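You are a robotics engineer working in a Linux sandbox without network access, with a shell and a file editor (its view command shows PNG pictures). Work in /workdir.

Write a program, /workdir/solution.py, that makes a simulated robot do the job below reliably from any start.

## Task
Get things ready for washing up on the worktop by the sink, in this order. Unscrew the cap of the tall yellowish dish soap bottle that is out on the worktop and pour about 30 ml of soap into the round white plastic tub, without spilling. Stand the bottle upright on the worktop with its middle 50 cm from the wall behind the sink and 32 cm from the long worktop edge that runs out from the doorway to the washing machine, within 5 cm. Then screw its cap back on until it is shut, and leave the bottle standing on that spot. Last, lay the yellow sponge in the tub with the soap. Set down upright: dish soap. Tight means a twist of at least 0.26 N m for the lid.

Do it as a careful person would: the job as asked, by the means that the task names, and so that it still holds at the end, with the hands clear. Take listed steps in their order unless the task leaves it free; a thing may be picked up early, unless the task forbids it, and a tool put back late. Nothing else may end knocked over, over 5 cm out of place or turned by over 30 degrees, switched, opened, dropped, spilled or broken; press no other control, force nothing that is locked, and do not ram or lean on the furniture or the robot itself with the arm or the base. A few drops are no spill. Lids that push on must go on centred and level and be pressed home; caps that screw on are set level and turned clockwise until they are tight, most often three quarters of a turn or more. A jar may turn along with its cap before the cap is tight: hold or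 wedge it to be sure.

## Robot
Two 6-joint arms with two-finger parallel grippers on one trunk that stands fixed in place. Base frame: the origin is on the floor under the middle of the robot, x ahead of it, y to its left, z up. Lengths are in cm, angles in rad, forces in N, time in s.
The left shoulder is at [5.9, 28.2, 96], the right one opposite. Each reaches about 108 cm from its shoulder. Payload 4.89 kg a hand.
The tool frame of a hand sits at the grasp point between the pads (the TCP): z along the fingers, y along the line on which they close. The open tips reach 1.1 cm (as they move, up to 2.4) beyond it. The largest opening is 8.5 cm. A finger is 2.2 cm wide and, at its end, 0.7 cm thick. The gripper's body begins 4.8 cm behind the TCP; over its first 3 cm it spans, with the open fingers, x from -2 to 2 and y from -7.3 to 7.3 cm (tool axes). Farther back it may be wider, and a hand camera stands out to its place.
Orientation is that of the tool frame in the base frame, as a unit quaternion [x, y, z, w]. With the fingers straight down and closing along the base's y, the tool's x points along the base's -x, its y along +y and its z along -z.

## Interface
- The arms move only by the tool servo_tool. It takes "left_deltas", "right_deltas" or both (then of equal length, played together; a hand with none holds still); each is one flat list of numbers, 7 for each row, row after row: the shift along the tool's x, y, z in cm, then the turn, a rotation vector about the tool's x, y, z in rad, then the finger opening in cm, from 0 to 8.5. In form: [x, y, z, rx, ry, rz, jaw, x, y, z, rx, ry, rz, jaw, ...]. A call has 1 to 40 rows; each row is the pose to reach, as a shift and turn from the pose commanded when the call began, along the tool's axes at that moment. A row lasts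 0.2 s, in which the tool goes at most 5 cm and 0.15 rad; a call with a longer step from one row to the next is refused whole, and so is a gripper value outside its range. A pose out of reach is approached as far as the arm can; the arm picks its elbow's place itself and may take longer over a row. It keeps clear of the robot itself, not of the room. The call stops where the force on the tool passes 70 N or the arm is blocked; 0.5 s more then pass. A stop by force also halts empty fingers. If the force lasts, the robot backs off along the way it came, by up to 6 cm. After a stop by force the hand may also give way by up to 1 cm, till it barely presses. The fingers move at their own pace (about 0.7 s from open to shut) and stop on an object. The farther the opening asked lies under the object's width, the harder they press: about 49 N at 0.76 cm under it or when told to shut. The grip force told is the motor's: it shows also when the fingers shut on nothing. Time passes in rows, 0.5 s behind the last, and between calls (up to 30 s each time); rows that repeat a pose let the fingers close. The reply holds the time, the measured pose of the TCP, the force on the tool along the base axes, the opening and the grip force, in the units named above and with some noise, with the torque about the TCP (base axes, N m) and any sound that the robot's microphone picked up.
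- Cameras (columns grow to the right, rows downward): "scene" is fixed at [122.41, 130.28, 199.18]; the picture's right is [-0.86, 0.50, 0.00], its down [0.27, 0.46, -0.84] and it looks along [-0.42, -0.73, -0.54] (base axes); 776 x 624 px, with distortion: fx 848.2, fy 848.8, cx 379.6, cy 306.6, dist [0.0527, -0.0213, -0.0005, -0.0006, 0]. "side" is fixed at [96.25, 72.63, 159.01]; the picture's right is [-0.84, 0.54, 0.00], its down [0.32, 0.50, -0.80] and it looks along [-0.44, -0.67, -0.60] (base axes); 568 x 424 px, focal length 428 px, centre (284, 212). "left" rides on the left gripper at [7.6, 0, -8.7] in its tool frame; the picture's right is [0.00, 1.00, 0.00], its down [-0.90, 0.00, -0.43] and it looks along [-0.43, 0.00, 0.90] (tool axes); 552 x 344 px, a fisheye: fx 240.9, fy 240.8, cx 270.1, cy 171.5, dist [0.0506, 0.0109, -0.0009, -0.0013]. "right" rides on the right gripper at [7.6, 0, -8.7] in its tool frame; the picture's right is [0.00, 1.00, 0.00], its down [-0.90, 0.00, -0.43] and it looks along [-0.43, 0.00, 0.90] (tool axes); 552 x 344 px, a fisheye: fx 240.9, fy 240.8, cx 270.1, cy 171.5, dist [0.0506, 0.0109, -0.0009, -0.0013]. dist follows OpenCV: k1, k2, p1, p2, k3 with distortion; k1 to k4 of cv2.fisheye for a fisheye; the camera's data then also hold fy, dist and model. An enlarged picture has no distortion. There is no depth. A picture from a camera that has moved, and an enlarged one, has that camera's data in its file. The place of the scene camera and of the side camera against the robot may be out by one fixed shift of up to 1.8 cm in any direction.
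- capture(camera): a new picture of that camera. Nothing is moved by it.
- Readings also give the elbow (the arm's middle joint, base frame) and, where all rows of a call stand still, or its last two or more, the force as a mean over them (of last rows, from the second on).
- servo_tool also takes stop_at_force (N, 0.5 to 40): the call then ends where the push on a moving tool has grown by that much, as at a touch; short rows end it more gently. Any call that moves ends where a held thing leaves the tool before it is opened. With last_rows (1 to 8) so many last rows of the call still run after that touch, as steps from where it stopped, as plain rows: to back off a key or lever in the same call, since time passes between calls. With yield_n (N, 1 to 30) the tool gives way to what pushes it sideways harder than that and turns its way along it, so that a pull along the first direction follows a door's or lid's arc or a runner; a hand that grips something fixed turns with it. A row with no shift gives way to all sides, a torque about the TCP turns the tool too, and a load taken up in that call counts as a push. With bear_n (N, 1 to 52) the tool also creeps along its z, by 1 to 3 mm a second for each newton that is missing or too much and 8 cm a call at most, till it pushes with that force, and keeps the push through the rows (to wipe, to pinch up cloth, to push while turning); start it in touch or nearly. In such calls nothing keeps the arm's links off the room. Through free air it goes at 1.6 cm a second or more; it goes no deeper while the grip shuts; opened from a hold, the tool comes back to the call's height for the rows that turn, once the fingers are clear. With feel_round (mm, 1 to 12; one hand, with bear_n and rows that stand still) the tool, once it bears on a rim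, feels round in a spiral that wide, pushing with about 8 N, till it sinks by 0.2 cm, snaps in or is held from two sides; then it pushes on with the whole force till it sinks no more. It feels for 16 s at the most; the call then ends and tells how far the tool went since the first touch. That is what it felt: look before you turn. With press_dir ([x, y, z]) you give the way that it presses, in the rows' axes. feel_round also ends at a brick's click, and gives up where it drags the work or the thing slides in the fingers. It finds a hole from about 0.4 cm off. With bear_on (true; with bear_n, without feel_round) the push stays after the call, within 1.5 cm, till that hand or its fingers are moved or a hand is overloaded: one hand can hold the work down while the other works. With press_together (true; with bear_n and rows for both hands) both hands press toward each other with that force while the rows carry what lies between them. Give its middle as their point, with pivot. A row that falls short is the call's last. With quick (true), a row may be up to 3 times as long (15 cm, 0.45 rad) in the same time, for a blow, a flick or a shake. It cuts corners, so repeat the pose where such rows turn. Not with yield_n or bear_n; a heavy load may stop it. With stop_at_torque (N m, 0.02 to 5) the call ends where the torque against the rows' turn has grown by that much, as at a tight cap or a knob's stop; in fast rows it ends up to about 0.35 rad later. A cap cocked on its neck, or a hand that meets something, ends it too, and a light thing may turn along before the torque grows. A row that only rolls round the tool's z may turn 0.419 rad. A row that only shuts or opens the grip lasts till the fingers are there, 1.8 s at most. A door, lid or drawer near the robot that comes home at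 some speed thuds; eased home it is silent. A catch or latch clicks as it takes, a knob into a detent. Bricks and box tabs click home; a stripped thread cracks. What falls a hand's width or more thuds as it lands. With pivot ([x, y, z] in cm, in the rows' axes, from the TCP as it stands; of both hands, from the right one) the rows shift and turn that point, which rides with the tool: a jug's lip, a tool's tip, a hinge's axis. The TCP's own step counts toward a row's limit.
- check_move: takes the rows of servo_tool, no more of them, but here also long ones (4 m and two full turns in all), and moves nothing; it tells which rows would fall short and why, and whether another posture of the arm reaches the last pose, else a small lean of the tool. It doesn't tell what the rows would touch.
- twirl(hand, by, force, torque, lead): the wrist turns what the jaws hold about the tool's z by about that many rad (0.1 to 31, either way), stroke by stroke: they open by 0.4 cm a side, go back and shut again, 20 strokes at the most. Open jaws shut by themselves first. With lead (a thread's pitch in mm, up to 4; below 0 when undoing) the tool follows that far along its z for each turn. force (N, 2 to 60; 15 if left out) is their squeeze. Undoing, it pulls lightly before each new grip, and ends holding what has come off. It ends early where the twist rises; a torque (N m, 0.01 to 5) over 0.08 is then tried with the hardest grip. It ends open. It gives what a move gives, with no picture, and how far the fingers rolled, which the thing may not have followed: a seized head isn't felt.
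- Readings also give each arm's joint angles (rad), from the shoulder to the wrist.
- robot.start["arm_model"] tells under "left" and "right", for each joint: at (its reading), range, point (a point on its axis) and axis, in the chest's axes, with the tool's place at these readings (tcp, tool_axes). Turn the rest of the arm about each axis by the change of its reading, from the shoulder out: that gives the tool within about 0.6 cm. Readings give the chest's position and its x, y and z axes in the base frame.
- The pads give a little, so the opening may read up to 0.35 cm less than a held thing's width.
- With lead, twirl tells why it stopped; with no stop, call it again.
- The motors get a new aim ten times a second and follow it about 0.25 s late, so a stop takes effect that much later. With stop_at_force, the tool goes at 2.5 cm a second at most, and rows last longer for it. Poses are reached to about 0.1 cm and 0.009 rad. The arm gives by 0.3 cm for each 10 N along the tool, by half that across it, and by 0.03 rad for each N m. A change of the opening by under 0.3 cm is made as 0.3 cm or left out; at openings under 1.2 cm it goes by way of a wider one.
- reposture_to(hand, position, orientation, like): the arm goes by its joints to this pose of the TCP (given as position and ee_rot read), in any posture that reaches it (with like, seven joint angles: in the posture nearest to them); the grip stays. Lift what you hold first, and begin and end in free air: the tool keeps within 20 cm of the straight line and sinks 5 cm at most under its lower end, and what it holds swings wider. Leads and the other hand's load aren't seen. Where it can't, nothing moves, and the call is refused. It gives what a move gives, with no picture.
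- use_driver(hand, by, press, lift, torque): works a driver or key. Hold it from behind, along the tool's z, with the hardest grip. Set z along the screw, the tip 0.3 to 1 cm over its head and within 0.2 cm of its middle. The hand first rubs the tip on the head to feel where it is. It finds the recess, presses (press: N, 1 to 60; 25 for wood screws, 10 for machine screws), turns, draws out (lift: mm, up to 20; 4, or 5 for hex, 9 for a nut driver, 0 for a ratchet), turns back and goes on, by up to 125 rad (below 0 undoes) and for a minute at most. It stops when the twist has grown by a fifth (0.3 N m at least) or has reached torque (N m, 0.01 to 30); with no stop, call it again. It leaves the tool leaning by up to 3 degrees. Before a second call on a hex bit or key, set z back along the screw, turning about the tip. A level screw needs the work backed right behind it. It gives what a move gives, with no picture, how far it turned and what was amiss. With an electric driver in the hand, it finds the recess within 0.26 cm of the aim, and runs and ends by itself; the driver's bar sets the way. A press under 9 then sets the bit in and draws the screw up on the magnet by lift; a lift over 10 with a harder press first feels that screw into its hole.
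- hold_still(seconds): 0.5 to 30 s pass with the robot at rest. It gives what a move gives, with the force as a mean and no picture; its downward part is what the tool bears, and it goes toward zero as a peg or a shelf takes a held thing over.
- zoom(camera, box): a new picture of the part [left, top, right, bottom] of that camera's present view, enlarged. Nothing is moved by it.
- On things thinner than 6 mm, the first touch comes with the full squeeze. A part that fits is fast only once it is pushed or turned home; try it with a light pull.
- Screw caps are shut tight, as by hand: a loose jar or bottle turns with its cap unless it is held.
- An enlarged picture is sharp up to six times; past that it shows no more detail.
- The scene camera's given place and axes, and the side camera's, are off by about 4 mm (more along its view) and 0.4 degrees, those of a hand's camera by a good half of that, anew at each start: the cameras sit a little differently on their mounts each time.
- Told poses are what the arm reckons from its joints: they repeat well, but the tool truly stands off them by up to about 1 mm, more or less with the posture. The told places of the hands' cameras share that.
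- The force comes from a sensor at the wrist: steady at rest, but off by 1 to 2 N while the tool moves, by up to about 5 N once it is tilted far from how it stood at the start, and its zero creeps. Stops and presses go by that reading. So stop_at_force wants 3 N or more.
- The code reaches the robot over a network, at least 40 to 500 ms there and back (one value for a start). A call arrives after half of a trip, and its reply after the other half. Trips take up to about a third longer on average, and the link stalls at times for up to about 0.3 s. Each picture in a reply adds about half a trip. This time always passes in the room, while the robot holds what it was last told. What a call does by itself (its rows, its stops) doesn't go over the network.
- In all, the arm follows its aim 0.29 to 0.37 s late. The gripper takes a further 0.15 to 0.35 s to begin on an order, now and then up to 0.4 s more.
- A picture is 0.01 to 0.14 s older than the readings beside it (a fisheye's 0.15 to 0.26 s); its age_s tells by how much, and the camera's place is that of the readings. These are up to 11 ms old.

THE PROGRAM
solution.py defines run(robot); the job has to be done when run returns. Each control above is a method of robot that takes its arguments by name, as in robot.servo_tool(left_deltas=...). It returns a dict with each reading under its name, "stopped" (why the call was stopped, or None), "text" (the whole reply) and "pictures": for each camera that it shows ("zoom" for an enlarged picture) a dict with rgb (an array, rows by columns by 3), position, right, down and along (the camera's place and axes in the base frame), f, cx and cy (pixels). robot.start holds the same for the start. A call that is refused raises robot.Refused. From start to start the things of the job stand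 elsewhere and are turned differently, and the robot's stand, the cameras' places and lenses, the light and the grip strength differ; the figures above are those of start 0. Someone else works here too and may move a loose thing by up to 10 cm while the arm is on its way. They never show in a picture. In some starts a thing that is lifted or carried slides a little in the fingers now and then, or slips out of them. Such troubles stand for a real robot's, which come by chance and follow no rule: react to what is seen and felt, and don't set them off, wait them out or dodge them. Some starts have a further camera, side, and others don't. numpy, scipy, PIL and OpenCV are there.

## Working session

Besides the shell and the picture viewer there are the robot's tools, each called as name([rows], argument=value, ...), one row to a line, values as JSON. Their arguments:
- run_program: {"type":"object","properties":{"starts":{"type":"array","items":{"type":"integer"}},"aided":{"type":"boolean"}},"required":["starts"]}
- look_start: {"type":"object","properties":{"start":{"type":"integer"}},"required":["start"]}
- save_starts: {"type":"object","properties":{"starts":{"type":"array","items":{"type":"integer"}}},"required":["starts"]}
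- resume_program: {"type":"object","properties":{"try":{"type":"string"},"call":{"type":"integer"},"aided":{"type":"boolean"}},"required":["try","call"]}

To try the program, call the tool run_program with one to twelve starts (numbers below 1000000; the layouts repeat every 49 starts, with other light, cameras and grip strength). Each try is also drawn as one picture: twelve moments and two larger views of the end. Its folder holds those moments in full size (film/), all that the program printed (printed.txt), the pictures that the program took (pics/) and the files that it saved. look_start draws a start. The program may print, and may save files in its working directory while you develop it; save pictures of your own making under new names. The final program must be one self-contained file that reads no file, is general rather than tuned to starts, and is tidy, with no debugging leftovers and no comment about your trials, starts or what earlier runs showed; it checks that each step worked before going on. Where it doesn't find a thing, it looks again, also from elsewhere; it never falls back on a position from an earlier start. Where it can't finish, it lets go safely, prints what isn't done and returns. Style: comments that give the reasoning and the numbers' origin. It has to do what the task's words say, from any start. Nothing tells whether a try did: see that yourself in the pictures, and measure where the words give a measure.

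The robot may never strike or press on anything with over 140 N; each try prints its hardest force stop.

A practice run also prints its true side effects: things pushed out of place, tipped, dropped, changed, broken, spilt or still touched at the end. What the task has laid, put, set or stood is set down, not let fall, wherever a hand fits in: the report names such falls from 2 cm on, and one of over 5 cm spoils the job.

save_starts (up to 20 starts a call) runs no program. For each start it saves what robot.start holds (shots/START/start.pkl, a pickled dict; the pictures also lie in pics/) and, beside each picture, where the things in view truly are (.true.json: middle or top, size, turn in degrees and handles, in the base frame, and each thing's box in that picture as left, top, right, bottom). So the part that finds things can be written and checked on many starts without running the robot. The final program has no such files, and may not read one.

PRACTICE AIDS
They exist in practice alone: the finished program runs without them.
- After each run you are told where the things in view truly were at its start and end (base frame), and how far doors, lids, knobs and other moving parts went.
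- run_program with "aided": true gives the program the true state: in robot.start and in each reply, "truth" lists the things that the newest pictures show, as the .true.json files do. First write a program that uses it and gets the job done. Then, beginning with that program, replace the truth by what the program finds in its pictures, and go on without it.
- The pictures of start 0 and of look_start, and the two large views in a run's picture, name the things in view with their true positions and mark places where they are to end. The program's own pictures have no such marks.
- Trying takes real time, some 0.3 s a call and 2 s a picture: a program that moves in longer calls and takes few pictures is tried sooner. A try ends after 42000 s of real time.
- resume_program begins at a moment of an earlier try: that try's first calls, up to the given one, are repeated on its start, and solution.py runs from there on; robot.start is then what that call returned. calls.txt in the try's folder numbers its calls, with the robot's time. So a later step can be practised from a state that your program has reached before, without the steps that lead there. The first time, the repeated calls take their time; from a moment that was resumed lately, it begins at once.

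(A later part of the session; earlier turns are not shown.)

```bash
cd /workdir; cat src/a_geometry.py src/b_room.py src/c_view.py
```

```text
"""Gets things ready for washing up: soap and sponge into the tub, the bottle shut on its spot.

1. The worktop's corner, found in a picture, gives the bottle's spot and the fixed obstacles.
2. The right hand holds the bottle from the side, since it would turn along with its cap. The
   left hand unscrews the cap from above and lays it on the worktop.
3. The right hand pours in short dips. The wrist's force sensor creeps too much to weigh 30 ml,
   so the dose is read from the soap's level, which the hand's camera sees through the bottle.
4. The right hand stands the bottle on its spot and holds it while the left screws the cap on,
   up to a measured twist.
5. A hand lays the sponge in the tub and presses it down.

Things may be moved or slip, so each is looked at again just before it is gripped, and one that
leaves the fingers is looked for and taken anew. Ways through free air are checked against a
model of the arms and the room. Units are cm, rad and N; places are in the base frame.
"""

from contextlib import suppress
from itertools import product

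import cv2
import numpy as np
from scipy.optimize import least_squares
from scipy.spatial.distance import cdist
from scipy.spatial.transform import Rotation

rad = np.radians
UP = np.array([0.0, 0.0, 1.0])


class Trouble(Exception):
    """A step that could not be done."""


class Slipped(Trouble):
    """The cap or the sponge has left the fingers."""


class BottleSlipped(Trouble):
    """The open bottle has left the fingers."""


# ---------------------------------------------------------------- poses
# A pose is a pair: the TCP's place and the matrix of the tool's axes.

def turn(axis, angle):
    return Rotation.from_rotvec(np.asarray(axis) * angle).as_matrix()


def heading(azimuth):
    return np.array([np.cos(azimuth), np.sin(azimuth), 0.0])


def bearing(start, end):
    return np.arctan2(end[1] - start[1], end[0] - start[0])


def wrap(angle, period=2 * np.pi):
    return (angle + period / 2) % period - period / 2


def at(place, z):
    return np.array([place[0], place[1], z])


def apart(a, b):
    return np.hypot(a[0] - b[0], a[1] - b[1])


def from_above(azimuth, lean):
    """Fingers down, leaning toward the azimuth, with the camera behind them."""
    return turn(UP, azimuth) @ turn([0, 1, 0], -lean) @ np.diag([-1.0, 1.0, -1.0])


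def from_side(azimuth, dip):
    """Fingers toward the azimuth, dipped under the level, with the camera on top."""
    return from_above(azimuth, np.pi / 2 - dip) @ np.diag([-1.0, -1.0, 1.0])


def shifted(pose, by):
    return pose[0] + by, pose[1]


def backed(pose, by):
    return shifted(pose, -by * pose[1][:, 2])


def turned(pose, centre, rotation):
    return centre + rotation @ (pose[0] - centre), rotation @ pose[1]


def line(a, b, step=3.0, swing=0.12):
    """Poses from a to b, at most step cm and swing rad apart.

    The steps at the ends are 0.4 shorter than the mean and those in the middle 0.4 longer.
    """
    spin = Rotation.from_matrix(b[1] @ a[1].T).as_rotvec()
    count = int(1.4 * max(np.linalg.norm(b[0] - a[0]) / step, np.linalg.norm(spin) / swing)) + 1
    share = np.arange(1, count + 1) / count
    share -= 0.4 * np.sin(2 * np.pi * share) / (2 * np.pi)
    axes = Rotation.from_rotvec(np.outer(share, spin)).as_matrix() @ a[1]
    return list(zip(a[0] + np.outer(share, b[0] - a[0]), axes))


def through(poses, **pace):
    return [pose for a, b in zip(poses, poses[1:]) for pose in line(a, b, **pace)]


# ---------------------------------------------------------------- the arms
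# Link lengths and joint ranges are those of robot.start["arm_model"].

BASE = {"left": np.array([6.0, 42.0, 96.0]), "right": np.array([6.0, -42.0, 96.0])}
UPPER_ARM, FOREARM, WRIST, HAND, SIDESTEP = 42.5, 39.2, 10.0, 24.2, 13.4
CAMERA = np.array([7.6, 0.0, -8.7])     # a hand's camera and its axes, in the tool's frame
CAMERA_AXES = np.array([[0.0, 1.0, 0.0], [-0.9, 0.0, -0.43], [-0.43, 0.0, 0.9]])
# Kept inside the true ranges, and off the stretched elbow and the straight wrist.
JOINT_LOW = np.array([-2.8, -1.5, 0.3, -1.0, 0.35, -2.9])
JOINT_HIGH = np.array([2.8, 1.8, 2.7, 4.6, 2.75, 2.9])


def dot(a, b):
    return np.sum(a * b, axis=-1)


def posture(hand, poses, flipped):
    """Joint angles, which poses are in reach, and the arm's joints as points.

    The three middle axes are parallel, so this has a closed form. A flipped wrist stands
    above a level hand and not under it, where it would meet the worktop.
    """
    tcp, axes = (np.array(part) for part in zip(*poses))
    inward = 1 if hand == "right" else -1
    wrist = tcp - HAND * axes[:, :, 2]
    x, y, _ = (wrist - BASE[hand]).T
    swing = np.arctan2(y, x) - inward * np.arcsin(np.minimum(SIDESTEP / np.hypot(x, y), 1))
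    ahead = np.c_[np.cos(swing), np.sin(swing), 0 * swing]
    across = np.cross(UP, ahead)
    link = np.cross(axes[:, :, 2], across) * (-1 if flipped else 1)
    link /= np.linalg.norm(link, axis=1, keepdims=True) + 1e-9
    knuckle = wrist - WRIST * link
    out, up = dot(knuckle - BASE[hand], ahead), knuckle[:, 2] - BASE[hand][2]
    bend = np.arccos(np.clip((out**2 + up**2 - UPPER_ARM**2 - FOREARM**2)
                             / (2 * UPPER_ARM * FOREARM), -1, 1))
    lift = np.arctan2(out, up) - np.arctan2(FOREARM * np.sin(bend),
                                            UPPER_ARM + FOREARM * np.cos(bend))
    mid_range = (JOINT_LOW[3] + JOINT_HIGH[3]) / 2
    nod = mid_range + wrap(lift + bend - np.arctan2(-link[:, 2], dot(link, ahead)) - mid_range)
    cock = np.arccos(np.clip(inward * dot(axes[:, :, 2], across), -1, 1))
    roll = inward * np.arctan2(dot(link, axes[:, :, 1]), -dot(link, axes[:, :, 0]))
    joints = np.c_[inward * swing, lift, bend, nod, cock, roll]
    reached = np.all((joints > JOINT_LOW) & (joints < JOINT_HIGH), axis=1)
    joints[:, 4] *= -1 if flipped else 1
    elbow = BASE[hand] + UPPER_ARM * (ahead * np.sin(lift)[:, None] + np.outer(np.cos(lift), UP))
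    step = inward * SIDESTEP * across
    chain = [BASE[hand] + step, elbow + step, elbow, knuckle - step, knuckle, wrist,
             tcp - 11.5 * axes[:, :, 2]]
    return joints, reached, chain


def arm_balls(hand, poses, flipped, jaw, load=()):
    """The arm, its gripper and a load as balls (x, y, z, radius), and what is in reach.

    The links' radii were measured in pictures of the arm. The load's balls are given in the
    tool's frame, like the gripper's, which follow the measures in the robot's description.
    """
    _, reached, chain = posture(hand, poses, flipped)
    counts, radii = (8, 3, 10, 4, 3, 4), (6, 6.5, 4.5, 5, 4.8, 4.3)
    links = [np.linspace(a, b, count, axis=1) for a, b, count in zip(chain, chain[1:], counts)]
    finger, knuckle = jaw / 2 + 1.3, jaw / 4 + 2.8
    parts = np.array([(0, 0, -7, 3), (0, knuckle, -6.3, 2.4), (0, -knuckle, -6.3, 2.4),
                      (0, finger, -3, 1.7), (0, -finger, -3, 1.7),
                      (0, finger - 0.9, 0.7, 1.1), (0, 0.9 - finger, 0.7, 1.1),
                      (7.6, 0, -10, 2.5), *load])
    centres = np.hstack([*links, [tcp + parts[:, :3] @ axes.T for tcp, axes in poses]])
    radii = np.r_[np.repeat(radii, counts), parts[:, 3]]
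    return np.dstack([centres, np.tile(radii, (len(poses), 1))]), reached
# ---------------------------------------------------------------- the room and its things
# Sizes and heights were measured in pictures of the room.

WORKTOP = 90.0
# What stands there for good, as boxes in the worktop's own frame: from the long edge,
# from the wall behind the sink, and from the floor.
FIXTURES = np.array([
    [[-13, -15, 0], [300, 0.5, 300]],     # wall and door frame
    [[0, 0, 90], [300, 3, 96.5]],         # upstand
    [[3, 0, 148], [300, 32, 300]],        # wall cupboard
    [[26, 3, 90], [36.5, 15.5, 112]],     # paper roll
    [[35.5, 3, 90], [52, 21, 119]],       # roll on its holder, spray bottle
    [[52, 0, 80], [110, 62, 90.5]],       # sink
    [[36.5, 68, 90], [64, 84, 93.5]],     # juicer's foot
    [[45, 69.5, 90], [64, 82.5, 140]],    # juicer's sieve and lever
    [[29, 84.5, 90], [37, 92.5, 100]],    # glass
    [[33, 88, 90], [50, 107, 113.5]],     # coffee mill
])
GOAL = (32.0, 50.0)                       # from the task

CAP_Z, CAP_RADIUS, CAP_HEIGHT = 111.5, 1.6, 1.6    # its middle on the shut, standing bottle
RING_Z = 110.2                                     # the red ring that stays on the neck
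# Profiles, as (height over the middle, radius): the ring's outline and its hole; the cap.
RING = [[(-0.062, 1.556), (0, 1.6), (0.073, 1.6), (0.15, 1.288)], [(0.15, 1.288)]]
CAP = [[(-0.8, 1.58), (0.68, 1.58), (0.77, 1.54), (0.8, 1.46)]]
BODY = np.array([3.6, 2.15])                       # half axes of the oval body
SHOULDER_Z = 103.5                                 # from here the body narrows to the neck
BOTTLE_BALLS = [(94.5, 3.6), (99, 3.6), (103, 3.6), (107, 2.6), (110.5, 1.8)]   # height, radius
TUB_RIM_Z, TUB_RIM, TUB_FOOT = 97.0, 5.85, 5.0     # the rim's height; radii at rim and foot
SPONGE = np.array([9.8, 6.05, 3.6])
# Upright cylinders (radius, top) that hold each loose thing.
HULLS = {"bottle": [(3.7, 106.0), (2.3, 112.5)], "tub": [(6.1, TUB_RIM_Z)],
         "sponge": [(5.5, 95.0)], "cap": [(1.8, 93.2)]}


class Room:
    """Where the worktop lies, and where and how turned the loose things were last seen."""

    def __init__(self, corner, angle):
        self.corner, self.angle, self.axes = corner, angle, turn(UP, angle)
        self.goal = self.place(*GOAL)
        self.things = {}        # a thing that is being carried is not among them
        self.turns = {}         # an azimuth for bottle and sponge, an axis for cap and tub
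        self.shut = True        # whether the cap is screwed on

    def place(self, from_edge, from_wall, z=WORKTOP):
        return self.corner + self.axes @ [from_edge, from_wall, z]

    def local(self, points):
        return (points - self.corner) @ self.axes

    def in_work_area(self, points):
        """Whether the points lie over the stretch of worktop that the job is done on."""
        u, v, _ = np.moveaxis(self.local(points), -1, 0)
        return (u > -2) & (u < 58) & (v > 2) & (v < 110)

    def fixture_gaps(self, points):
        local = self.local(points)[:, None]
        outside = np.maximum(FIXTURES[:, 0] - local, local - FIXTURES[:, 1]).clip(0)
        return np.linalg.norm(outside, axis=2).min(axis=1)

    def clearance(self, balls, skip=()):
        """Least gap in cm between these balls and the room, bar the things to skip."""
        balls = balls.reshape(-1, 4)
        centres, radii = balls[:, :3], balls[:, 3]
        gaps = [self.fixture_gaps(centres),
                np.hypot(centres[:, 0] + 1, centres[:, 1]) - 5]        # the robot's mast
        for name, place in self.things.items():
            for radius, top in HULLS[name] if name not in skip else ():
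                sideways = np.linalg.norm(centres[:, :2] - place[:2], axis=1) - radius
                gaps.append(np.hypot(sideways.clip(0), (centres[:, 2] - top).clip(0)))
        # Hands work close over the worktop, so it counts only where it is all but touched.
        u, _, z = self.local(centres).T
        over = np.hypot(u.clip(None, 0), (z - WORKTOP).clip(0)) - 0.8
        gaps.append(np.where(over < radii, over, np.inf))
        return np.min(gaps - radii)
# ---------------------------------------------------------------- pictures

class View:
    """A picture with its camera: points to pixels, pixels to rays."""

    def __init__(self, picture):
        self.rgb = cv2.GaussianBlur(picture["rgb"].astype(np.float32), (0, 0), 0.7) + 1
        self.eye = np.array(picture["position"], float)
        self.axes = np.array([picture[k] for k in ("right", "down", "along")], float)
        self.focal = np.array([picture["f"], picture.get("fy", picture["f"])])
        self.centre = np.array([picture["cx"], picture["cy"]])
        self.size = np.array(self.rgb.shape[1::-1])
        # One table for all lenses: the angle off the axis against the radius in the picture.
        self.angles = np.linspace(0, 1.5, 1500)
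        if picture.get("model") == "fisheye":
            self.radii = self.angles * np.polyval([*picture["dist"][::-1], 1], self.angles**2)
        else:
            self.radii = np.tan(self.angles)
            k1, k2 = picture.get("dist", (0, 0))[:2]
            inner = np.minimum(self.radii, 0.7)**2      # no picture reaches farther out
            self.radii *= 1 + k1 * inner + k2 * inner**2

    def pixels(self, points):
        local = (np.asarray(points) - self.eye) @ self.axes.T
        off = np.linalg.norm(local[..., :2], axis=-1, keepdims=True) + 1e-9
        radius = np.interp(np.arctan2(off, local[..., 2:]), self.angles, self.radii)
        return self.centre + self.focal * local[..., :2] * radius / off

    def on_level(self, pixels, z):
        """Where the rays through these pixels meet the level z."""
        flat = (np.asarray(pixels, float) - self.centre) / self.focal
        radius = np.linalg.norm(flat, axis=-1, keepdims=True) + 1e-9
        angle = np.interp(radius, self.radii, self.angles)
        rays = np.concatenate([flat / radius * np.sin(angle), np.cos(angle)], axis=-1) @ self.axes
        return self.eye + rays * (z - self.eye[2]) / np.minimum(rays[..., 2:], -1e-3)

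    def sample(self, image, pixels):
        """The image's values at these pixels; not-a-number outside the picture."""
        grid = np.asarray(pixels, np.float32).reshape(-1, pixels.shape[-2], 2)
        values = cv2.remap(image.astype(np.float32), grid, None, cv2.INTER_LINEAR,
                           borderValue=(np.nan,) * 4)
        return values.reshape(pixels.shape[:-1] + image.shape[2:])
```

```bash
cd /workdir; cat src/e_hands.py src/k_end.py
```

```text
# ---------------------------------------------------------------- moving the hands

OPEN = 8.5
ROOMY = 4.0     # cm of clearance beyond which more is no better
# Places to wait at, by hand and by whether its wrist is flipped: drawn back from the
# worktop, the door frame and each other.
REST = {("left", False): (np.array([30.0, 38.0, 128.0]), from_above(0, 0)),
        ("right", False): (np.array([30.0, -12.0, 125.0]), from_above(0, 0)),
        ("right", True): (np.array([38.0, -12.0, 112.0]), from_side(rad(35), rad(10)))}
# The right wrist is flipped where it is nearly straight, so that the hand sweeps little.
BEFORE_FLIP = (np.array([24.0, 9.0, 126.0]), turn(heading(0.5), rad(55)) @ from_above(0.5, 0))
AFTER_FLIP = (np.array([28.0, 12.0, 126.0]), from_side(rad(92), 0))


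class Hand:
    """One arm: its readings, its moves and what it would pass on its way."""

    def __init__(self, job, name):
        self.job, self.name = job, name
        self.aim, self.jaw = self.pose, OPEN
        self.holds, self.load = None, ()        # the name of what it carries, and that as balls

    def reading(self, what):
        return np.array(self.job.now[f"{self.name}_{what}"])

    @property
    def pose(self):
        return self.reading("position"), Rotation.from_quat(self.reading("ee_rot")).as_matrix()

    @property
    def flipped(self):
        return bool(self.reading("joint angles")[5] < 0)

    def play(self, poses, **limits):
        """Goes through the poses; returns why it was stopped, or None.

        Rows count from the commanded pose, which under load is not the measured one, so
        that is kept as self.aim.
        """
        for first in range(0, len(poses), 40):      # the most rows that a call takes
            (place, axes), part = self.aim, poses[first:first + 40]
            rows = [[*(p - place) @ axes, *Rotation.from_matrix(axes.T @ a).as_rotvec(), self.jaw]
                    for p, a in part]
            stopped = self.job.call("servo_tool", **limits,
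                                    **{f"{self.name}_deltas": np.ravel(rows).tolist()})
            self.aim = self.pose if stopped else part[-1]
            if self.holds and (self.reading("grip_force") < 1 or "left the tool" in str(stopped)):
                name, self.holds, self.load, self.aim = self.holds, None, (), self.pose
                raise (BottleSlipped if name == "bottle" else Slipped)(f"the {name} slipped out")
            if stopped:
                return stopped
        return None

    def move(self, pose, step=2.5, swing=0.1, **limits):
        """Goes straight there, at half the pace that a row allows."""
        return self.play(line(self.aim, pose, step, swing), **limits)

    def shift(self, by, step=2.5, **limits):
        return self.move(shifted(self.aim, by), step, **limits)

    def grip(self, jaw):
        self.jaw = jaw
        self.play([self.aim] * 2)

    def squeeze(self, widths):
        """Grips in full, which takes 0.76 cm under the width; tells whether that is as expected."""
        self.grip(widths[0] - 0.76)
        return widths[0] < self.reading("gripper_width") < widths[1]

    def release(self, jaw):
        self.holds, self.load = None, ()
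        self.grip(jaw)

    def lower(self, by, force=3):
        """Goes down slowly until it meets something; tells whether it did.

        3 N is the least that the wrist's sensor tells from its own error.
        """
        return bool(self.shift(-by * UP, step=0.3, stop_at_force=force))

    def balls(self, poses, jaw=None, load=None, flipped=None):
        return arm_balls(self.name, poses, self.flipped if flipped is None else flipped,
                         self.jaw if jaw is None else jaw, self.load if load is None else load)

    def clearance(self, poses, skip=(), other=None, **state):
        """Least gap to the room and the other arm, up to ROOMY; far below 0 out of reach.

        The other arm is taken as it stands, unless its balls are given.
        """
        balls, reached = self.balls(poses, **state)
        if not reached.all():
            return -100.0
        if other is None:
            partner = self.job.right if self is self.job.left else self.job.left
            other = partner.balls([partner.pose])[0]
        balls, other = balls.reshape(-1, 4), np.reshape(other, (-1, 4))
        between = cdist(balls[:, :3], other[:, :3]) - balls[:, 3:] - other[:, 3]
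        return min(self.job.room.clearance(balls, skip), between.min(initial=ROOMY))

    def routes(self, start, goal):
        """Ways through free air, the plainest first: straight, over the top, round the side."""
        def raised(pose, z):
            return at(pose[0], max(z, pose[0][2])), pose[1]

        low, high = sorted((start, goal), key=lambda pose: pose[0][2])
        if self.holds == "cap" and high[0][2] - low[0][2] > 10:
            # A cap that falls from high up bounces far, so it is high only beside the bottle.
            for place in sorted(rings(high[0], [(0, 10), (0, 14)], 16),
                                key=lambda place: apart(place, low[0]) + 2 * apart(place, high[0])):
                if apart(place, low[0]) < apart(low[0], high[0]):
                    route = [low, (at(place, low[0][2]), high[1]), (place, high[1]), high]
                    yield route if low is start else route[::-1]
        yield [start, goal]
        for z in (104, 112, 118, 126, 134):         # from over the tub to over the paper rolls
            first, last = raised(start, z), raised(goal, z)
            yield [start, first, last, goal]
            yield [start, first, (last[0], start[1]), goal]
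            yield [start, (first[0], goal[1]), last, goal]
        for z in (104, 112, 120):
            first, last = raised(start, z), raised(goal, z)
            way = line(first, last)
            middle, midway = way[len(way) // 2]
            yield [start, (middle, midway), goal]       # where the start is too far out to rise
            for place in rings(middle, [(0, 8), (0, 16)], 8):
                for axes in (midway, start[1], goal[1]):
                    yield [start, raised(start, 104), (place, axes), goal]
            if not self.load:
                yield [start, first, REST[self.name, self.flipped], last, goal]

    def travel(self, goal, step=3.0):
        """Goes by the first route that keeps 2.5 cm from all things, or as much as its ends do."""
        start = self.aim = self.pose
        leaving, options = self.clearance([start]), []
        enough = min(2.5, leaving, self.clearance([goal])) - 0.2
        for route in self.routes(start, goal):
            options.append((self.clearance(through(route)), route))
            if options[-1][0] > enough:
                break
        gap, route = max(options, key=lambda option: option[0])
        if gap < min(0.0, leaving - 0.2):
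            raise Trouble(f"the {self.name} hand has no clear way")
        stopped = self.play(through(route, step=step))
        if stopped or np.linalg.norm(self.pose[0] - goal[0]) > 1.0:
            raise Trouble(f"the {self.name} hand did not get there: {stopped}")
        self.aim = self.pose

    def rest(self):
        pose = REST[self.name, self.flipped]
        if np.linalg.norm(self.pose[0] - pose[0]) > 1:
            self.travel(pose)

    def change_wrist(self, flipped):
        """Flips the right wrist or turns it back."""
        start, goal = (BEFORE_FLIP, AFTER_FLIP) if flipped else (AFTER_FLIP, BEFORE_FLIP)
        self.travel(start)
        joints = posture(self.name, [goal], flipped)[0][0]
        self.job.call("reposture_to", hand=self.name, position=goal[0].tolist(),
                      orientation=Rotation.from_matrix(goal[1]).as_quat().tolist(),
                      like=np.insert(joints, 2, 0).tolist())
        self.aim = self.pose
        if self.flipped != flipped:
            raise Trouble("the wrist did not change its posture")

    def look(self, points=None):
        """The hand camera's picture, or an enlargement that holds these points."""
        if points is None:
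            return View(self.job.robot.capture(camera=self.name)["pictures"][self.name])
        place, axes = self.pose
        wide = View({**self.job.lenses[self.name], "position": place + axes @ CAMERA,
                     **dict(zip(("right", "down", "along"), CAMERA_AXES @ axes.T))})
        pixels = wide.pixels(points)
        low, high = pixels.min(axis=0), pixels.max(axis=0)
        half = np.clip((high - low).max() / 2 + 10, 25, wide.size[1] / 2)
        middle = np.clip((low + high) / 2, half, wide.size - half)
        box = np.r_[middle - half, middle + half].astype(int).tolist()
        return View(self.job.robot.zoom(camera=self.name, box=box)["pictures"]["zoom"])


def watching(point, azimuth, lean, distance):
    """The pose from which a hand's camera sees the point 10 degrees clear of the fingers."""
    axes = from_above(azimuth, lean)
    return point - axes @ (CAMERA + distance * np.array([-0.17, 0.0, 0.985])), axes
    # ------------------------------------------------------------ ending

    def let_go(self):
        """Opens the hands and draws them back from the standing bottle."""
        left, right = self.left, self.right
        if left.jaw < CAP_OPEN:
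            left.release(CAP_OPEN)
            left.move(backed(left.aim, 6))
        if right.jaw < OPEN:
            right.release(OPEN)
            right.move(backed(right.aim, 12))
        right.rest()

    def give_up(self):
        """Sets down what the hands hold, as well as that still goes, and lets go."""
        room, failures = self.room, (Trouble, self.robot.Refused)
        with suppress(*failures):
            if self.left.holds == "cap":
                self.put_cap_down(CAP_LEAN)
        with suppress(*failures):
            if self.right.holds == "bottle" and "bottle" not in room.things:
                elsewhere = [(place, 4) for place in self.bottle_places()]
                self.stand_bottle(self.goal_places() + elsewhere)
        for hand in (self.left, self.right):
            with suppress(*failures):
                if hand.holds and hand.holds not in room.things:
                    hand.lower(hand.pose[0][2] - WORKTOP)
        with suppress(*failures):
            self.let_go()
            self.left.rest()

    def finish(self):
        self.keep_bottle()
        self.left.rest()


def run(robot):
    job = Job(robot)
    steps = [("find the things", job.survey),
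             ("unscrew the cap", job.unscrew),
             ("pour 30 ml of soap", job.pour),
             ("stand the bottle on its spot", job.stand_at_goal),
             ("screw the cap on", job.shut),
             ("lay the sponge in the tub", job.lay_sponge),
             ("check the bottle's spot", job.finish)]
    for number, (_, step) in enumerate(steps):
        try:
            step()
        except Exception as trouble:        # whatever it is, the hands must not stay full
            if job.room:
                job.give_up()
            undone = ", ".join(name for name, _ in steps[number:])
            print(f"Stopped, since {trouble}. Not done: {undone}.")
            return
    print(f"Done, with {job.poured:.0f} ml poured.")
```

```bash
cd /workdir; cat src/f_job.py
```

```text
# ---------------------------------------------------------------- the job

TRIES = 6
PADS = 1.65             # from the TCP to where the ends of the pads lie on the cap
CAP_LEAN = rad(20)      # leaning, the hand reaches far enough to turn the cap at the goal
STROKE = rad(35)        # the cap is turned from this far on one side to as far on the other
RISE = 0.06             # cm that the thread of 3 mm pitch lifts the cap in such a stroke
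CAP_OPEN = 6.5          # leaves 1.6 cm on either side of the cap
# The least and the most that the fingers read on the cap, the oval neck and the body.
CAP_WIDTHS, NECK_WIDTHS, BODY_WIDTHS = (2.8, 3.5), (1.3, 2.8), (4.0, 4.6)
GRIP_Z = 102.3          # under the shoulder, where the hand's camera sees ring and soap
DIP = rad(8)            # lifts the wrist of the hand on the bottle over the tub's rim
DOSE = 30.0             # ml, from the task
ML_PER_CM = 20.7        # the bottle's inner section
POUR_TILT = 104         # degrees; the bottle's cone then slopes a little toward the mouth
# Measured by the level's fall; they size the dips, and the level then tells what was poured.
FLOW = 1.85             # ml that the neck lets through in a row of 0.2 s, at that tilt
LEAD_ROWS = 1.9         # tipping and raising the bottle pour as much as so many rows
TIGHT = 0.35            # N m: the task's 0.26 and a margin for the sensor's error
SPONGE_OPEN, SPONGE_JAW, PRESS_JAW = 6.7, 4.0, 2.0      # the sponge is squeezed with 4 to 7 N
SPONGE_LEANS = rad(np.arange(0, 51, 10))
RELEASE_Z = 94.7        # the sponge's middle where its corners come to rest on the tub's wall


def cap_grip(cap, azimuth, lean=CAP_LEAN):
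    """Only the ends of the pads lie on the cap. Their lowest corner, 2.25 cm beyond the TCP
    and 1.1 aside, stays off the ring and off the worktop."""
    pose = backed((cap, from_above(azimuth, lean)), PADS)
    lowest = pose[0][2] - 2.25 * np.cos(lean) - 1.1 * abs(np.sin(lean))
    return shifted(pose, max(0, WORKTOP + 0.15 - lowest) * UP)


def body_grip(place, azimuth):
    return at(place, GRIP_Z), from_side(azimuth, DIP)


def sponge_grip(middle, azimuth, lean):
    """Only the finger tips pinch the sponge's top, since they could not open deep in the tub."""
    return backed((middle + (SPONGE[2] / 2 - 0.8) * UP, from_above(azimuth, lean)), 1.3)


def as_load(pose, balls):
    """Balls (middle, radius) in the room as a load of the hand at this pose."""
    return [(*(middle - pose[0]) @ pose[1], radius) for middle, radius in balls]


def best_of(options, what):
    """The choice in the best of the (clearance, cost, choice) options.

    A cost is the clearance in cm that would make up for a longer way or a more twisted hand.
    """
    options = [option for option in options if option[0] > 0]
    if not options:
        raise Trouble(f"there is no room to {what}")
    return max(options, key=lambda option: option[0] - option[1])[2]


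class Job:
    """The steps of the job, and what is known of the things."""

    def __init__(self, robot):
        self.robot, self.now, self.room = robot, robot.start, None
        self.lenses = robot.start["pictures"]
        self.left, self.right = Hand(self, "left"), Hand(self, "right")
        self.held = None        # the ring's middle and the bottle's axes, in the right tool's frame
        self.poured = 0.0

    def call(self, control, **arguments):
        self.now = getattr(self.robot, control)(**arguments)
        return self.now["stopped"]

    # ------------------------------------------------------------ looking

    def survey(self):
        """Finds the worktop, readies the arms and finds the things."""
        def views():
            for camera in ("right", "left", "side", "scene"):
                if camera in self.lenses:
                    yield View(self.lenses[camera])
            for by in ([-5, 0, 0], [0, 8, 0]):
                self.right.shift(np.array(by))
                yield self.right.look()

        corner = next(filter(None, map(find_corner, views())), None)
        if corner is None:
            raise Trouble("the worktop's corner is not in sight")
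        self.room = Room(*corner)
        self.left.rest()
        self.right.change_wrist(flipped=True)
        self.right.rest()
        self.search("bottle", "tub", "sponge")

    def note(self, name, view):
        """Looks for the thing in this view and keeps its place; tells whether it was there."""
        found = FINDERS[name](view, self.room)
        if found:
            self.room.things[name], self.room.turns[name] = found
        return bool(found)

    def confirm(self, name, hand):
        """Takes a close look where the thing was last seen; tells whether it is about there."""
        (foot, _), (head, top) = HULLS[name][0], HULLS[name][-1]
        place = at(self.room.things[name], 0)
        return self.note(name, hand.look(rings(place, [(WORKTOP, foot + 1), (top, head + 0.5)])))

    def spot(self, name, hand):
        """Finds the thing from where the hand is, in the whole picture if it was moved."""
        if name in self.room.things and self.confirm(name, hand):
            return True
        return self.note(name, hand.look()) and self.confirm(name, hand)

    def search(self, *names):
        """Looks for the things from one place after another with the left hand's camera."""
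        room = self.room
        # First the whole work area, then its parts from nearer by and from other sides.
        for u, v, azimuth, lean, distance in ((22, 58, 0, 22, 56), (24, 35, -45, 30, 45),
                                              (18, 82, 0, 25, 50), (30, 48, -20, 25, 45),
                                              (28, 66, -60, 25, 45), (14, 18, -85, 35, 40)):
            pose = watching(room.place(u, v), room.angle + rad(azimuth), rad(lean), distance)
            if self.left.clearance([pose]) > 1:
                self.left.travel(pose)
                view = self.left.look()
                names = [name for name in names
                         if not (self.note(name, view) and self.confirm(name, self.left))]
                if not names:
                    return
        raise Trouble(f"the {names[0]} is not in sight")

    def hover(self, name, hand, grip):
        """Brings the hand 6 cm before its grip on the thing, and follows if that is moved.

        grip gives the hand's pose for the thing's place. Up to 1.5 cm is made good on the way
        down, since the open fingers leave that much room.
        """
        things = self.room.things
        for _ in range(TRIES):
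            place = things[name]
            hand.travel(backed(grip(place), 6))
            if not self.spot(name, hand):
                self.search(name)
            elif apart(things[name], place) < 1.5:
                return
        raise Trouble(f"the {name} does not stay in its place")

    def take_cap(self, name, grip, widths=CAP_WIDTHS):
        """From hovering, grips the cap or the bottle's top; tells whether that worked."""
        left, things = self.left, self.room.things
        place = things[name]
        met = left.move(grip(place), step=1.0, stop_at_force=10)
        if not met and self.confirm(name, left) and apart(things[name], place) < 0.8:
            left.move(grip(things[name]))
            if left.squeeze(widths):
                return True
            left.grip(CAP_OPEN)
        left.move(backed(left.aim, 6))
        return False

    # ------------------------------------------------------------ opening the bottle

    def station_clearance(self, place, azimuth):
        """The least gap while the right hand holds the bottle there and the left turns the cap."""
        hold, middle = body_grip(place, azimuth), bearing(BASE["left"], place)
        ways = [backed(hold, by) for by in (0, 6, 12)] + [shifted(hold, 3 * UP)]
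        strokes = [cap_grip(at(place, CAP_Z + height), middle + off)
                   for off, height in ((-STROKE, 0), (0, 0), (STROKE, 0), (STROKE, 3), (0, 5))]
        holder = self.right.balls([hold], BODY_WIDTHS[0] - 0.7, ())[0]
        return min(self.right.clearance(ways, ["bottle"], other=[], jaw=OPEN, load=()),
                   self.left.clearance(strokes, ["bottle"], other=holder, jaw=5, load=()))

    def passing(self, place):
        """The least gap beside the bottle on a straight way to this place."""
        way = np.linspace(at(self.room.things["bottle"], 96), at(place, 96), 12)[3:]
        return self.room.clearance(np.c_[way, np.full(len(way), BODY[0])], ["bottle"])

    def plan_carry(self):
        """Where the left hand should take the bottle, and by how much it should turn it, so
        that the right can hold it by its narrow sides."""
        room, cap = self.room, self.room.things["bottle"]
        places = [cap] + [room.place(u, v, CAP_Z) for u in (9, 15, 21) for v in range(62, 84, 5)]
        options = []
        for place in places:
            if apart(place, room.goal) < 10:     # the goal is for after the pouring
                continue
            passing = self.passing(place) + 1
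            for off in rad(np.arange(-40, 21, 10)):
                azimuth = bearing(BASE["right"], place) + off
                by = wrap(azimuth - room.turns["bottle"], np.pi)
                before = (bearing(BASE["left"], cap) + bearing(BASE["left"], place) - by) / 2
                grips = [cap_grip(cap, before), cap_grip(place, before + by)]
                gap = min(passing, self.left.clearance(line(*grips, 6, 0.4) + grips, ["bottle"]))
                # The bottle may come to stand 1 cm and 7 degrees off, and must still be in reach.
                for near, error in product(rings(place, [(0, 1)], 4), rad([-7, 7])):
                    if gap > 0:
                        gap = min(gap, self.station_clearance(near, azimuth + error))
                cost = 0.02 * apart(place, cap) + 0.2 * abs(by) + 0.5 * abs(off + rad(10))
                options.append((gap, cost, (before, before + by, place)))
        return best_of(options, "open the bottle")

    def carry_by_cap(self, before, after, place):
        """Takes the bottle by its top to the place, just clear of the worktop, and lets go of it.
        Meanwhile the hand turns from one azimuth to the other."""
        def grip(cap):
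            return cap_grip(cap, before)

        left, things, lift = self.left, self.room.things, 1.5 * UP
        seen, widths = things["bottle"], CAP_WIDTHS if self.room.shut else NECK_WIDTHS
        self.hover("bottle", left, grip)
        if apart(things["bottle"], seen) < 1.5 and self.take_cap("bottle", grip, widths):
            stopped = (left.shift(lift, step=0.8)
                       or left.move(cap_grip(place + lift, after), step=1.6, swing=0.08))
            if not stopped:
                left.lower(2.1)
            things["bottle"] = at(backed(left.pose, -PADS)[0], CAP_Z)
            left.grip(CAP_OPEN)
            left.move(backed(left.aim, 6))

    def hold_bottle(self):
        """Has the right hand hold the standing bottle, which the left first puts right for it."""
        left, right, room = self.left, self.right, self.room
        left.jaw = CAP_OPEN
        for attempt in range(TRIES):
            self.hover("bottle", left, lambda cap: cap_grip(cap, bearing(BASE["left"], cap)))
            self.spot("tub", left)
            cap, toward = room.things["bottle"], bearing(BASE["right"], room.things["bottle"])
            azimuth = toward + wrap(room.turns["bottle"] - toward, np.pi)
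            # Only a shut bottle is carried just for more room, and only once.
            wanted = 2 if room.shut and not attempt else 0.3
            if (self.station_clearance(cap, azimuth) < wanted or abs(azimuth - toward) > rad(50)
                    or room.shut and apart(cap, room.goal) < 9):
                self.carry_by_cap(*self.plan_carry())
                continue
            hold = body_grip(cap, azimuth)
            right.travel(backed(hold, 12))
            for pose in (backed(hold, 12), hold):
                right.move(pose, step=2)
                if not self.confirm("bottle", left) or apart(room.things["bottle"], cap) > 1:
                    break
            else:
                if self.grip_bottle(cap, azimuth):
                    return
            right.move(backed(hold, 12))
            right.rest()
        raise Trouble("the bottle could not be gripped")

    def grip_bottle(self, place, azimuth):
        """Shuts the right hand on the bottle that stands there; tells whether that worked."""
        right = self.right
        if not right.squeeze(BODY_WIDTHS):
            right.grip(OPEN)
            return False
        tcp, tool = right.pose
        self.held = (at(place, RING_Z) - tcp) @ tool, tool.T @ turn(UP, azimuth)
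        right.holds = "bottle"
        right.load = as_load(right.pose, [(at(place, z), radius) for z, radius in BOTTLE_BALLS])
        return True

    def regrip_cap(self, cap, azimuth):
        """Lets go of the cap and takes it anew; returns its middle, corrected by feel.

        Fingers that close off the cap's middle are pushed toward it: the two arms give by
        0.03 cm a newton together.
        """
        left = self.left
        left.release(4.6)
        left.move(cap_grip(cap, azimuth), swing=0.14)
        free = left.reading("force")
        if not left.squeeze(CAP_WIDTHS):
            raise Slipped("the cap is not between the fingers")
        across = left.aim[1][:, 1]
        return cap + np.clip(0.03 * (left.reading("force") - free) @ across, -0.2, 0.2) * across

    def loosen(self, cap):
        """Turns the gripped cap back, stroke by stroke, and lifts it off."""
        left, room = self.left, self.room
        middle = bearing(BASE["left"], room.things["bottle"])
        for stroke in range(15):
            if stroke >= 3 or not room.shut:        # the thread is about four strokes long
                # A cap that is off rises freely; 5 N is twice the bottle's weight.
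                seated = left.aim
                if not left.shift(0.8 * UP, step=0.25, stop_at_force=5):
                    room.shut = False
                    self.lift_cap(3)
                    return
                left.move(seated)
            cap = self.regrip_cap(cap, middle - STROKE) + RISE * UP
            left.move(cap_grip(cap, middle + STROKE))
        raise Trouble("the cap does not come off")

    def take_cap_off(self):
        """Takes the cap off the held bottle and lays it aside; tells whether it was there."""
        def grip(cap):
            return cap_grip(cap, bearing(BASE["left"], cap) - STROKE)

        self.hover("bottle", self.left, grip)
        if not self.take_cap("bottle", grip):
            return False
        self.loosen(self.room.things["bottle"])
        self.put_cap_down(CAP_LEAN)
        return True

    def unscrew(self):
        self.hold_bottle()
        try:
            if not any(self.take_cap_off() for _ in range(TRIES)):
                raise Trouble("the cap could not be gripped")
        except Slipped:
            self.recover_cap()
```

```bash
cd /workdir; ls runs | tail -15; d=$(ls -d runs/045*start42); ls $d; cat $d/printed.txt; tail -25 $d/calls.txt | cut -c1-260; ls $d/pics | tail -12
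```

```text
044_start642
044_start644
044_start647
045_start1005
045_start2020
045_start3071
045_start40
045_start41
045_start42
045_start43
045_start44
045_start45
045_start46
045_start47
045_start48
calls.txt
film
film.png
pics
printed.txt
solution.py
Stopped, since there is no room to reach into the tub. Not done: lay the sponge in the tub, check the bottle's spot.
135 333.4 s zoom
136 334.2 s zoom
137 335.7 s servo_tool
138 335.9 s capture
139 336.7 s zoom
140 338.2 s zoom
141 345.4 s servo_tool
142 345.6 s zoom
143 347.9 s servo_tool
144 351.4 s servo_tool
145 353.6 s servo_tool
146 355.2 s servo_tool
147 362.5 s servo_tool
148 362.6 s zoom
149 363.2 s capture
150 365.0 s servo_tool
151 371.0 s servo_tool
152 372.8 s servo_tool
153 374.2 s servo_tool
154 375.8 s servo_tool
155 378.2 s servo_tool
156 380.2 s servo_tool
157 382.7 s servo_tool
158 384.3 s servo_tool
159 391.9 s servo_tool
172_left.json
172_left.png
173_zoom.json
173_zoom.png
174_zoom.json
174_zoom.png
176_zoom.json
176_zoom.png
183_zoom.json
183_zoom.png
184_left.json
184_left.png
```

```bash
cd /workdir; cat dev/t_spmap.py; cat dev/lib.py dev/geo.py; export OMP_NUM_THREADS=1; python3 dev/mock.py 40 49
```

```text
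import sys; sys.path.insert(0,'/workdir/dev')
from mock import *
from multiprocessing import Pool
C={}
for i in range(40): C.setdefault(tuple(geo.load(i)[2][:2].round()),i)
def one(i):
    m,j=make(i);j.survey();room=j.room;room.things['bottle']=at(room.goal,CAP_Z)
    j.right.change_wrist(False);j.right.rest();j.left.rest()
    out=[f'{i} {m.o[:2]} tub {room.local(room.things["tub"])[:2]}']
    for v in (8,10,11.5,14,17,20):
        row=''
        for u in (7,10,13,15,17,19,21,23,25):
            room.things['sponge']=room.place(u,v,93);room.turns['sponge']=rad(90);c=''
            for h in (j.left,j.right):
                try: j.plan_sponge(h);c=h.name[0];break
                except Trouble: c='.'
            row+=c+' '
        out.append(f'   v{v:4} {row}')
    return '\n'.join(out)
if __name__=='__main__':
    print(sorted(C))
    keys=[k for k in sorted(C) if k in [(38,-55),(38,-35),(53,-45),(53,-35),(43,-55),(48,-40),(48,-55),(53,-50),(38,-50)]]
    for r in Pool(2).map(one,[C[k] for k in keys],1): print(r)
"""loads the parts of the program into one namespace"""
import glob, sys
sys.path.insert(0,'/workdir/dev')
_src='\n\n'.join(open(f).read().rstrip('\n')+'\n' for f in sorted(glob.glob('/workdir/src/?_*.py')))
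open('/tmp/lib_src.py','w').write(_src)
exec(compile(_src,'/tmp/lib_src.py','exec'))
np.set_printoptions(precision=2,suppress=True,linewidth=170)
import pickle, json, numpy as np, cv2
def load(i):
    s=pickle.load(open(f'/workdir/shots/{i}/start.pkl','rb'))
    th={}
    for c in s['pictures']:
        for t in json.load(open(f'/workdir/shots/{i}/pics/000_{c}.true.json'))['things']: th[t['name']]=t
    W=np.array(th['sink side worktop']['top'][:2]); o=np.r_[W-[26,41],0]
    return s,th,o
def K(p): return np.array([[p['f'],0,p['cx']],[0,p.get('fy',p['f']),p['cy']],[0,0,1.]])
def Rm(p): return np.array([p['right'],p['down'],p['along']],float)
def rays(p,uv):
    uv=np.asarray(uv,float).reshape(-1,1,2)
    if p.get('model')=='fisheye': n=cv2.fisheye.undistortPoints(uv,K(p),np.array(p['dist'],float))
    elif 'dist' in p: n=cv2.undistortPoints(uv,K(p),np.array(p['dist'],float))
    else: n=cv2.undistortPoints(uv,K(p),None)
    d=np.c_[n.reshape(-1,2),np.ones(len(uv))]@Rm(p)
    return d/np.linalg.norm(d,axis=1,keepdims=True)
def proj(p,X):
    c=(np.asarray(X,float).reshape(-1,3)-p['position'])@Rm(p).T
    if p.get('model')=='fisheye':
        r=np.hypot(c[:,0],c[:,1]);th=np.arctan2(r,c[:,2]);k=p['dist']
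        d=th*(1+k[0]*th**2+k[1]*th**4+k[2]*th**6+k[3]*th**8)/np.maximum(r,1e-9)
        return np.c_[p['cx']+p['f']*d*c[:,0],p['cy']+p['fy']*d*c[:,1]]
    return cv2.projectPoints(c,np.zeros(3),np.zeros(3),K(p),np.array(p.get('dist',[0]*5),float))[0].reshape(-1,2)
def tri(obs):
    A=np.zeros((3,3));b=np.zeros(3);L=[]
    for i,cam,uv in obs:
        s,th,o=load(i);p=s['pictures'][cam];d=rays(p,uv)[0];M=np.eye(3)-np.outer(d,d);A+=M;b+=M@(p['position']-o);L.append((M,p['position']-o))
    X=np.linalg.solve(A,b)
    return np.round(X,1),[round(float(np.linalg.norm(M@(X-c))),1) for M,c in L]
def onz(i,cam,uv,z):
    s,th,o=load(i);p=s['pictures'][cam];d=rays(p,uv)[0]
    return np.round(p['position']+d*(z-p['position'][2])/d[2]-o,1)
from PIL import Image
def pic(path):
    p=json.load(open(path.replace('.png','.json')));p={k:(np.array(v) if isinstance(v,list) else v) for k,v in p.items()}
    p['rgb']=np.array(Image.open(path).convert('RGB'));return p
def ell(c,a,b,yaw,z,n=90):
    t=np.linspace(0,2*np.pi,n);y=np.radians(yaw)
    return np.c_[c[0]+a*np.cos(t)*np.cos(y)-b*np.sin(t)*np.sin(y),c[1]+a*np.cos(t)*np.sin(y)+b*np.sin(t)*np.cos(y),np.full(n,z)]
def draw(im,uv,col=(0,255,255),s=1):
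    cv2.polylines(im,[np.round(((uv+.5)*s-.5)*16).astype(np.int32)],False,col,1,cv2.LINE_AA,4)
40  [ 53. -45.] b [32. 50.] t [15.5 33.7] 1 -0.0 ['lay_sponge', 'pick_sponge'] 327 8.9 
41  [ 43. -40.] b [32. 50.] t [18.9 55.7] 1 -0.0 ['lay_sponge', 'pick_sponge'] 319 10.2 
42  [ 43. -40.] b [32. 50.] t [42.4 29.3] 1 -0.0 ['lay_sponge', 'pick_sponge'] 322 9.1 
43  [ 38. -50.] b [32. 50.] t [26.4 32.6] 0 -0.0 ['lay_sponge', 'pick_sponge'] 297 6.1 
44  [ 48. -40.] b [32. 50.] t [36.3 32. ] 1 -0.0 ['lay_sponge', 'pick_sponge'] 317 7.0 
45  [ 48. -40.] b [32. 50.] t [42.7 33.6] 1 -0.0 ['lay_sponge', 'pick_sponge'] 324 8.5 
46  [ 48. -35.] b [32. 50.] t [13.1 46.3] 1 -0.0 ['lay_sponge', 'pick_sponge'] 319 11.1 
47  [ 48. -40.] b [32. 50.] t [ 8.9 49.1] 1 -0.0 ['lay_sponge', 'pick_sponge'] 325 11.6 
48  [ 53. -45.] b [32. 50.] t [37.6 35.9] 0 -0.0 ['lay_sponge', 'pick_sponge'] 298 3.3 
```

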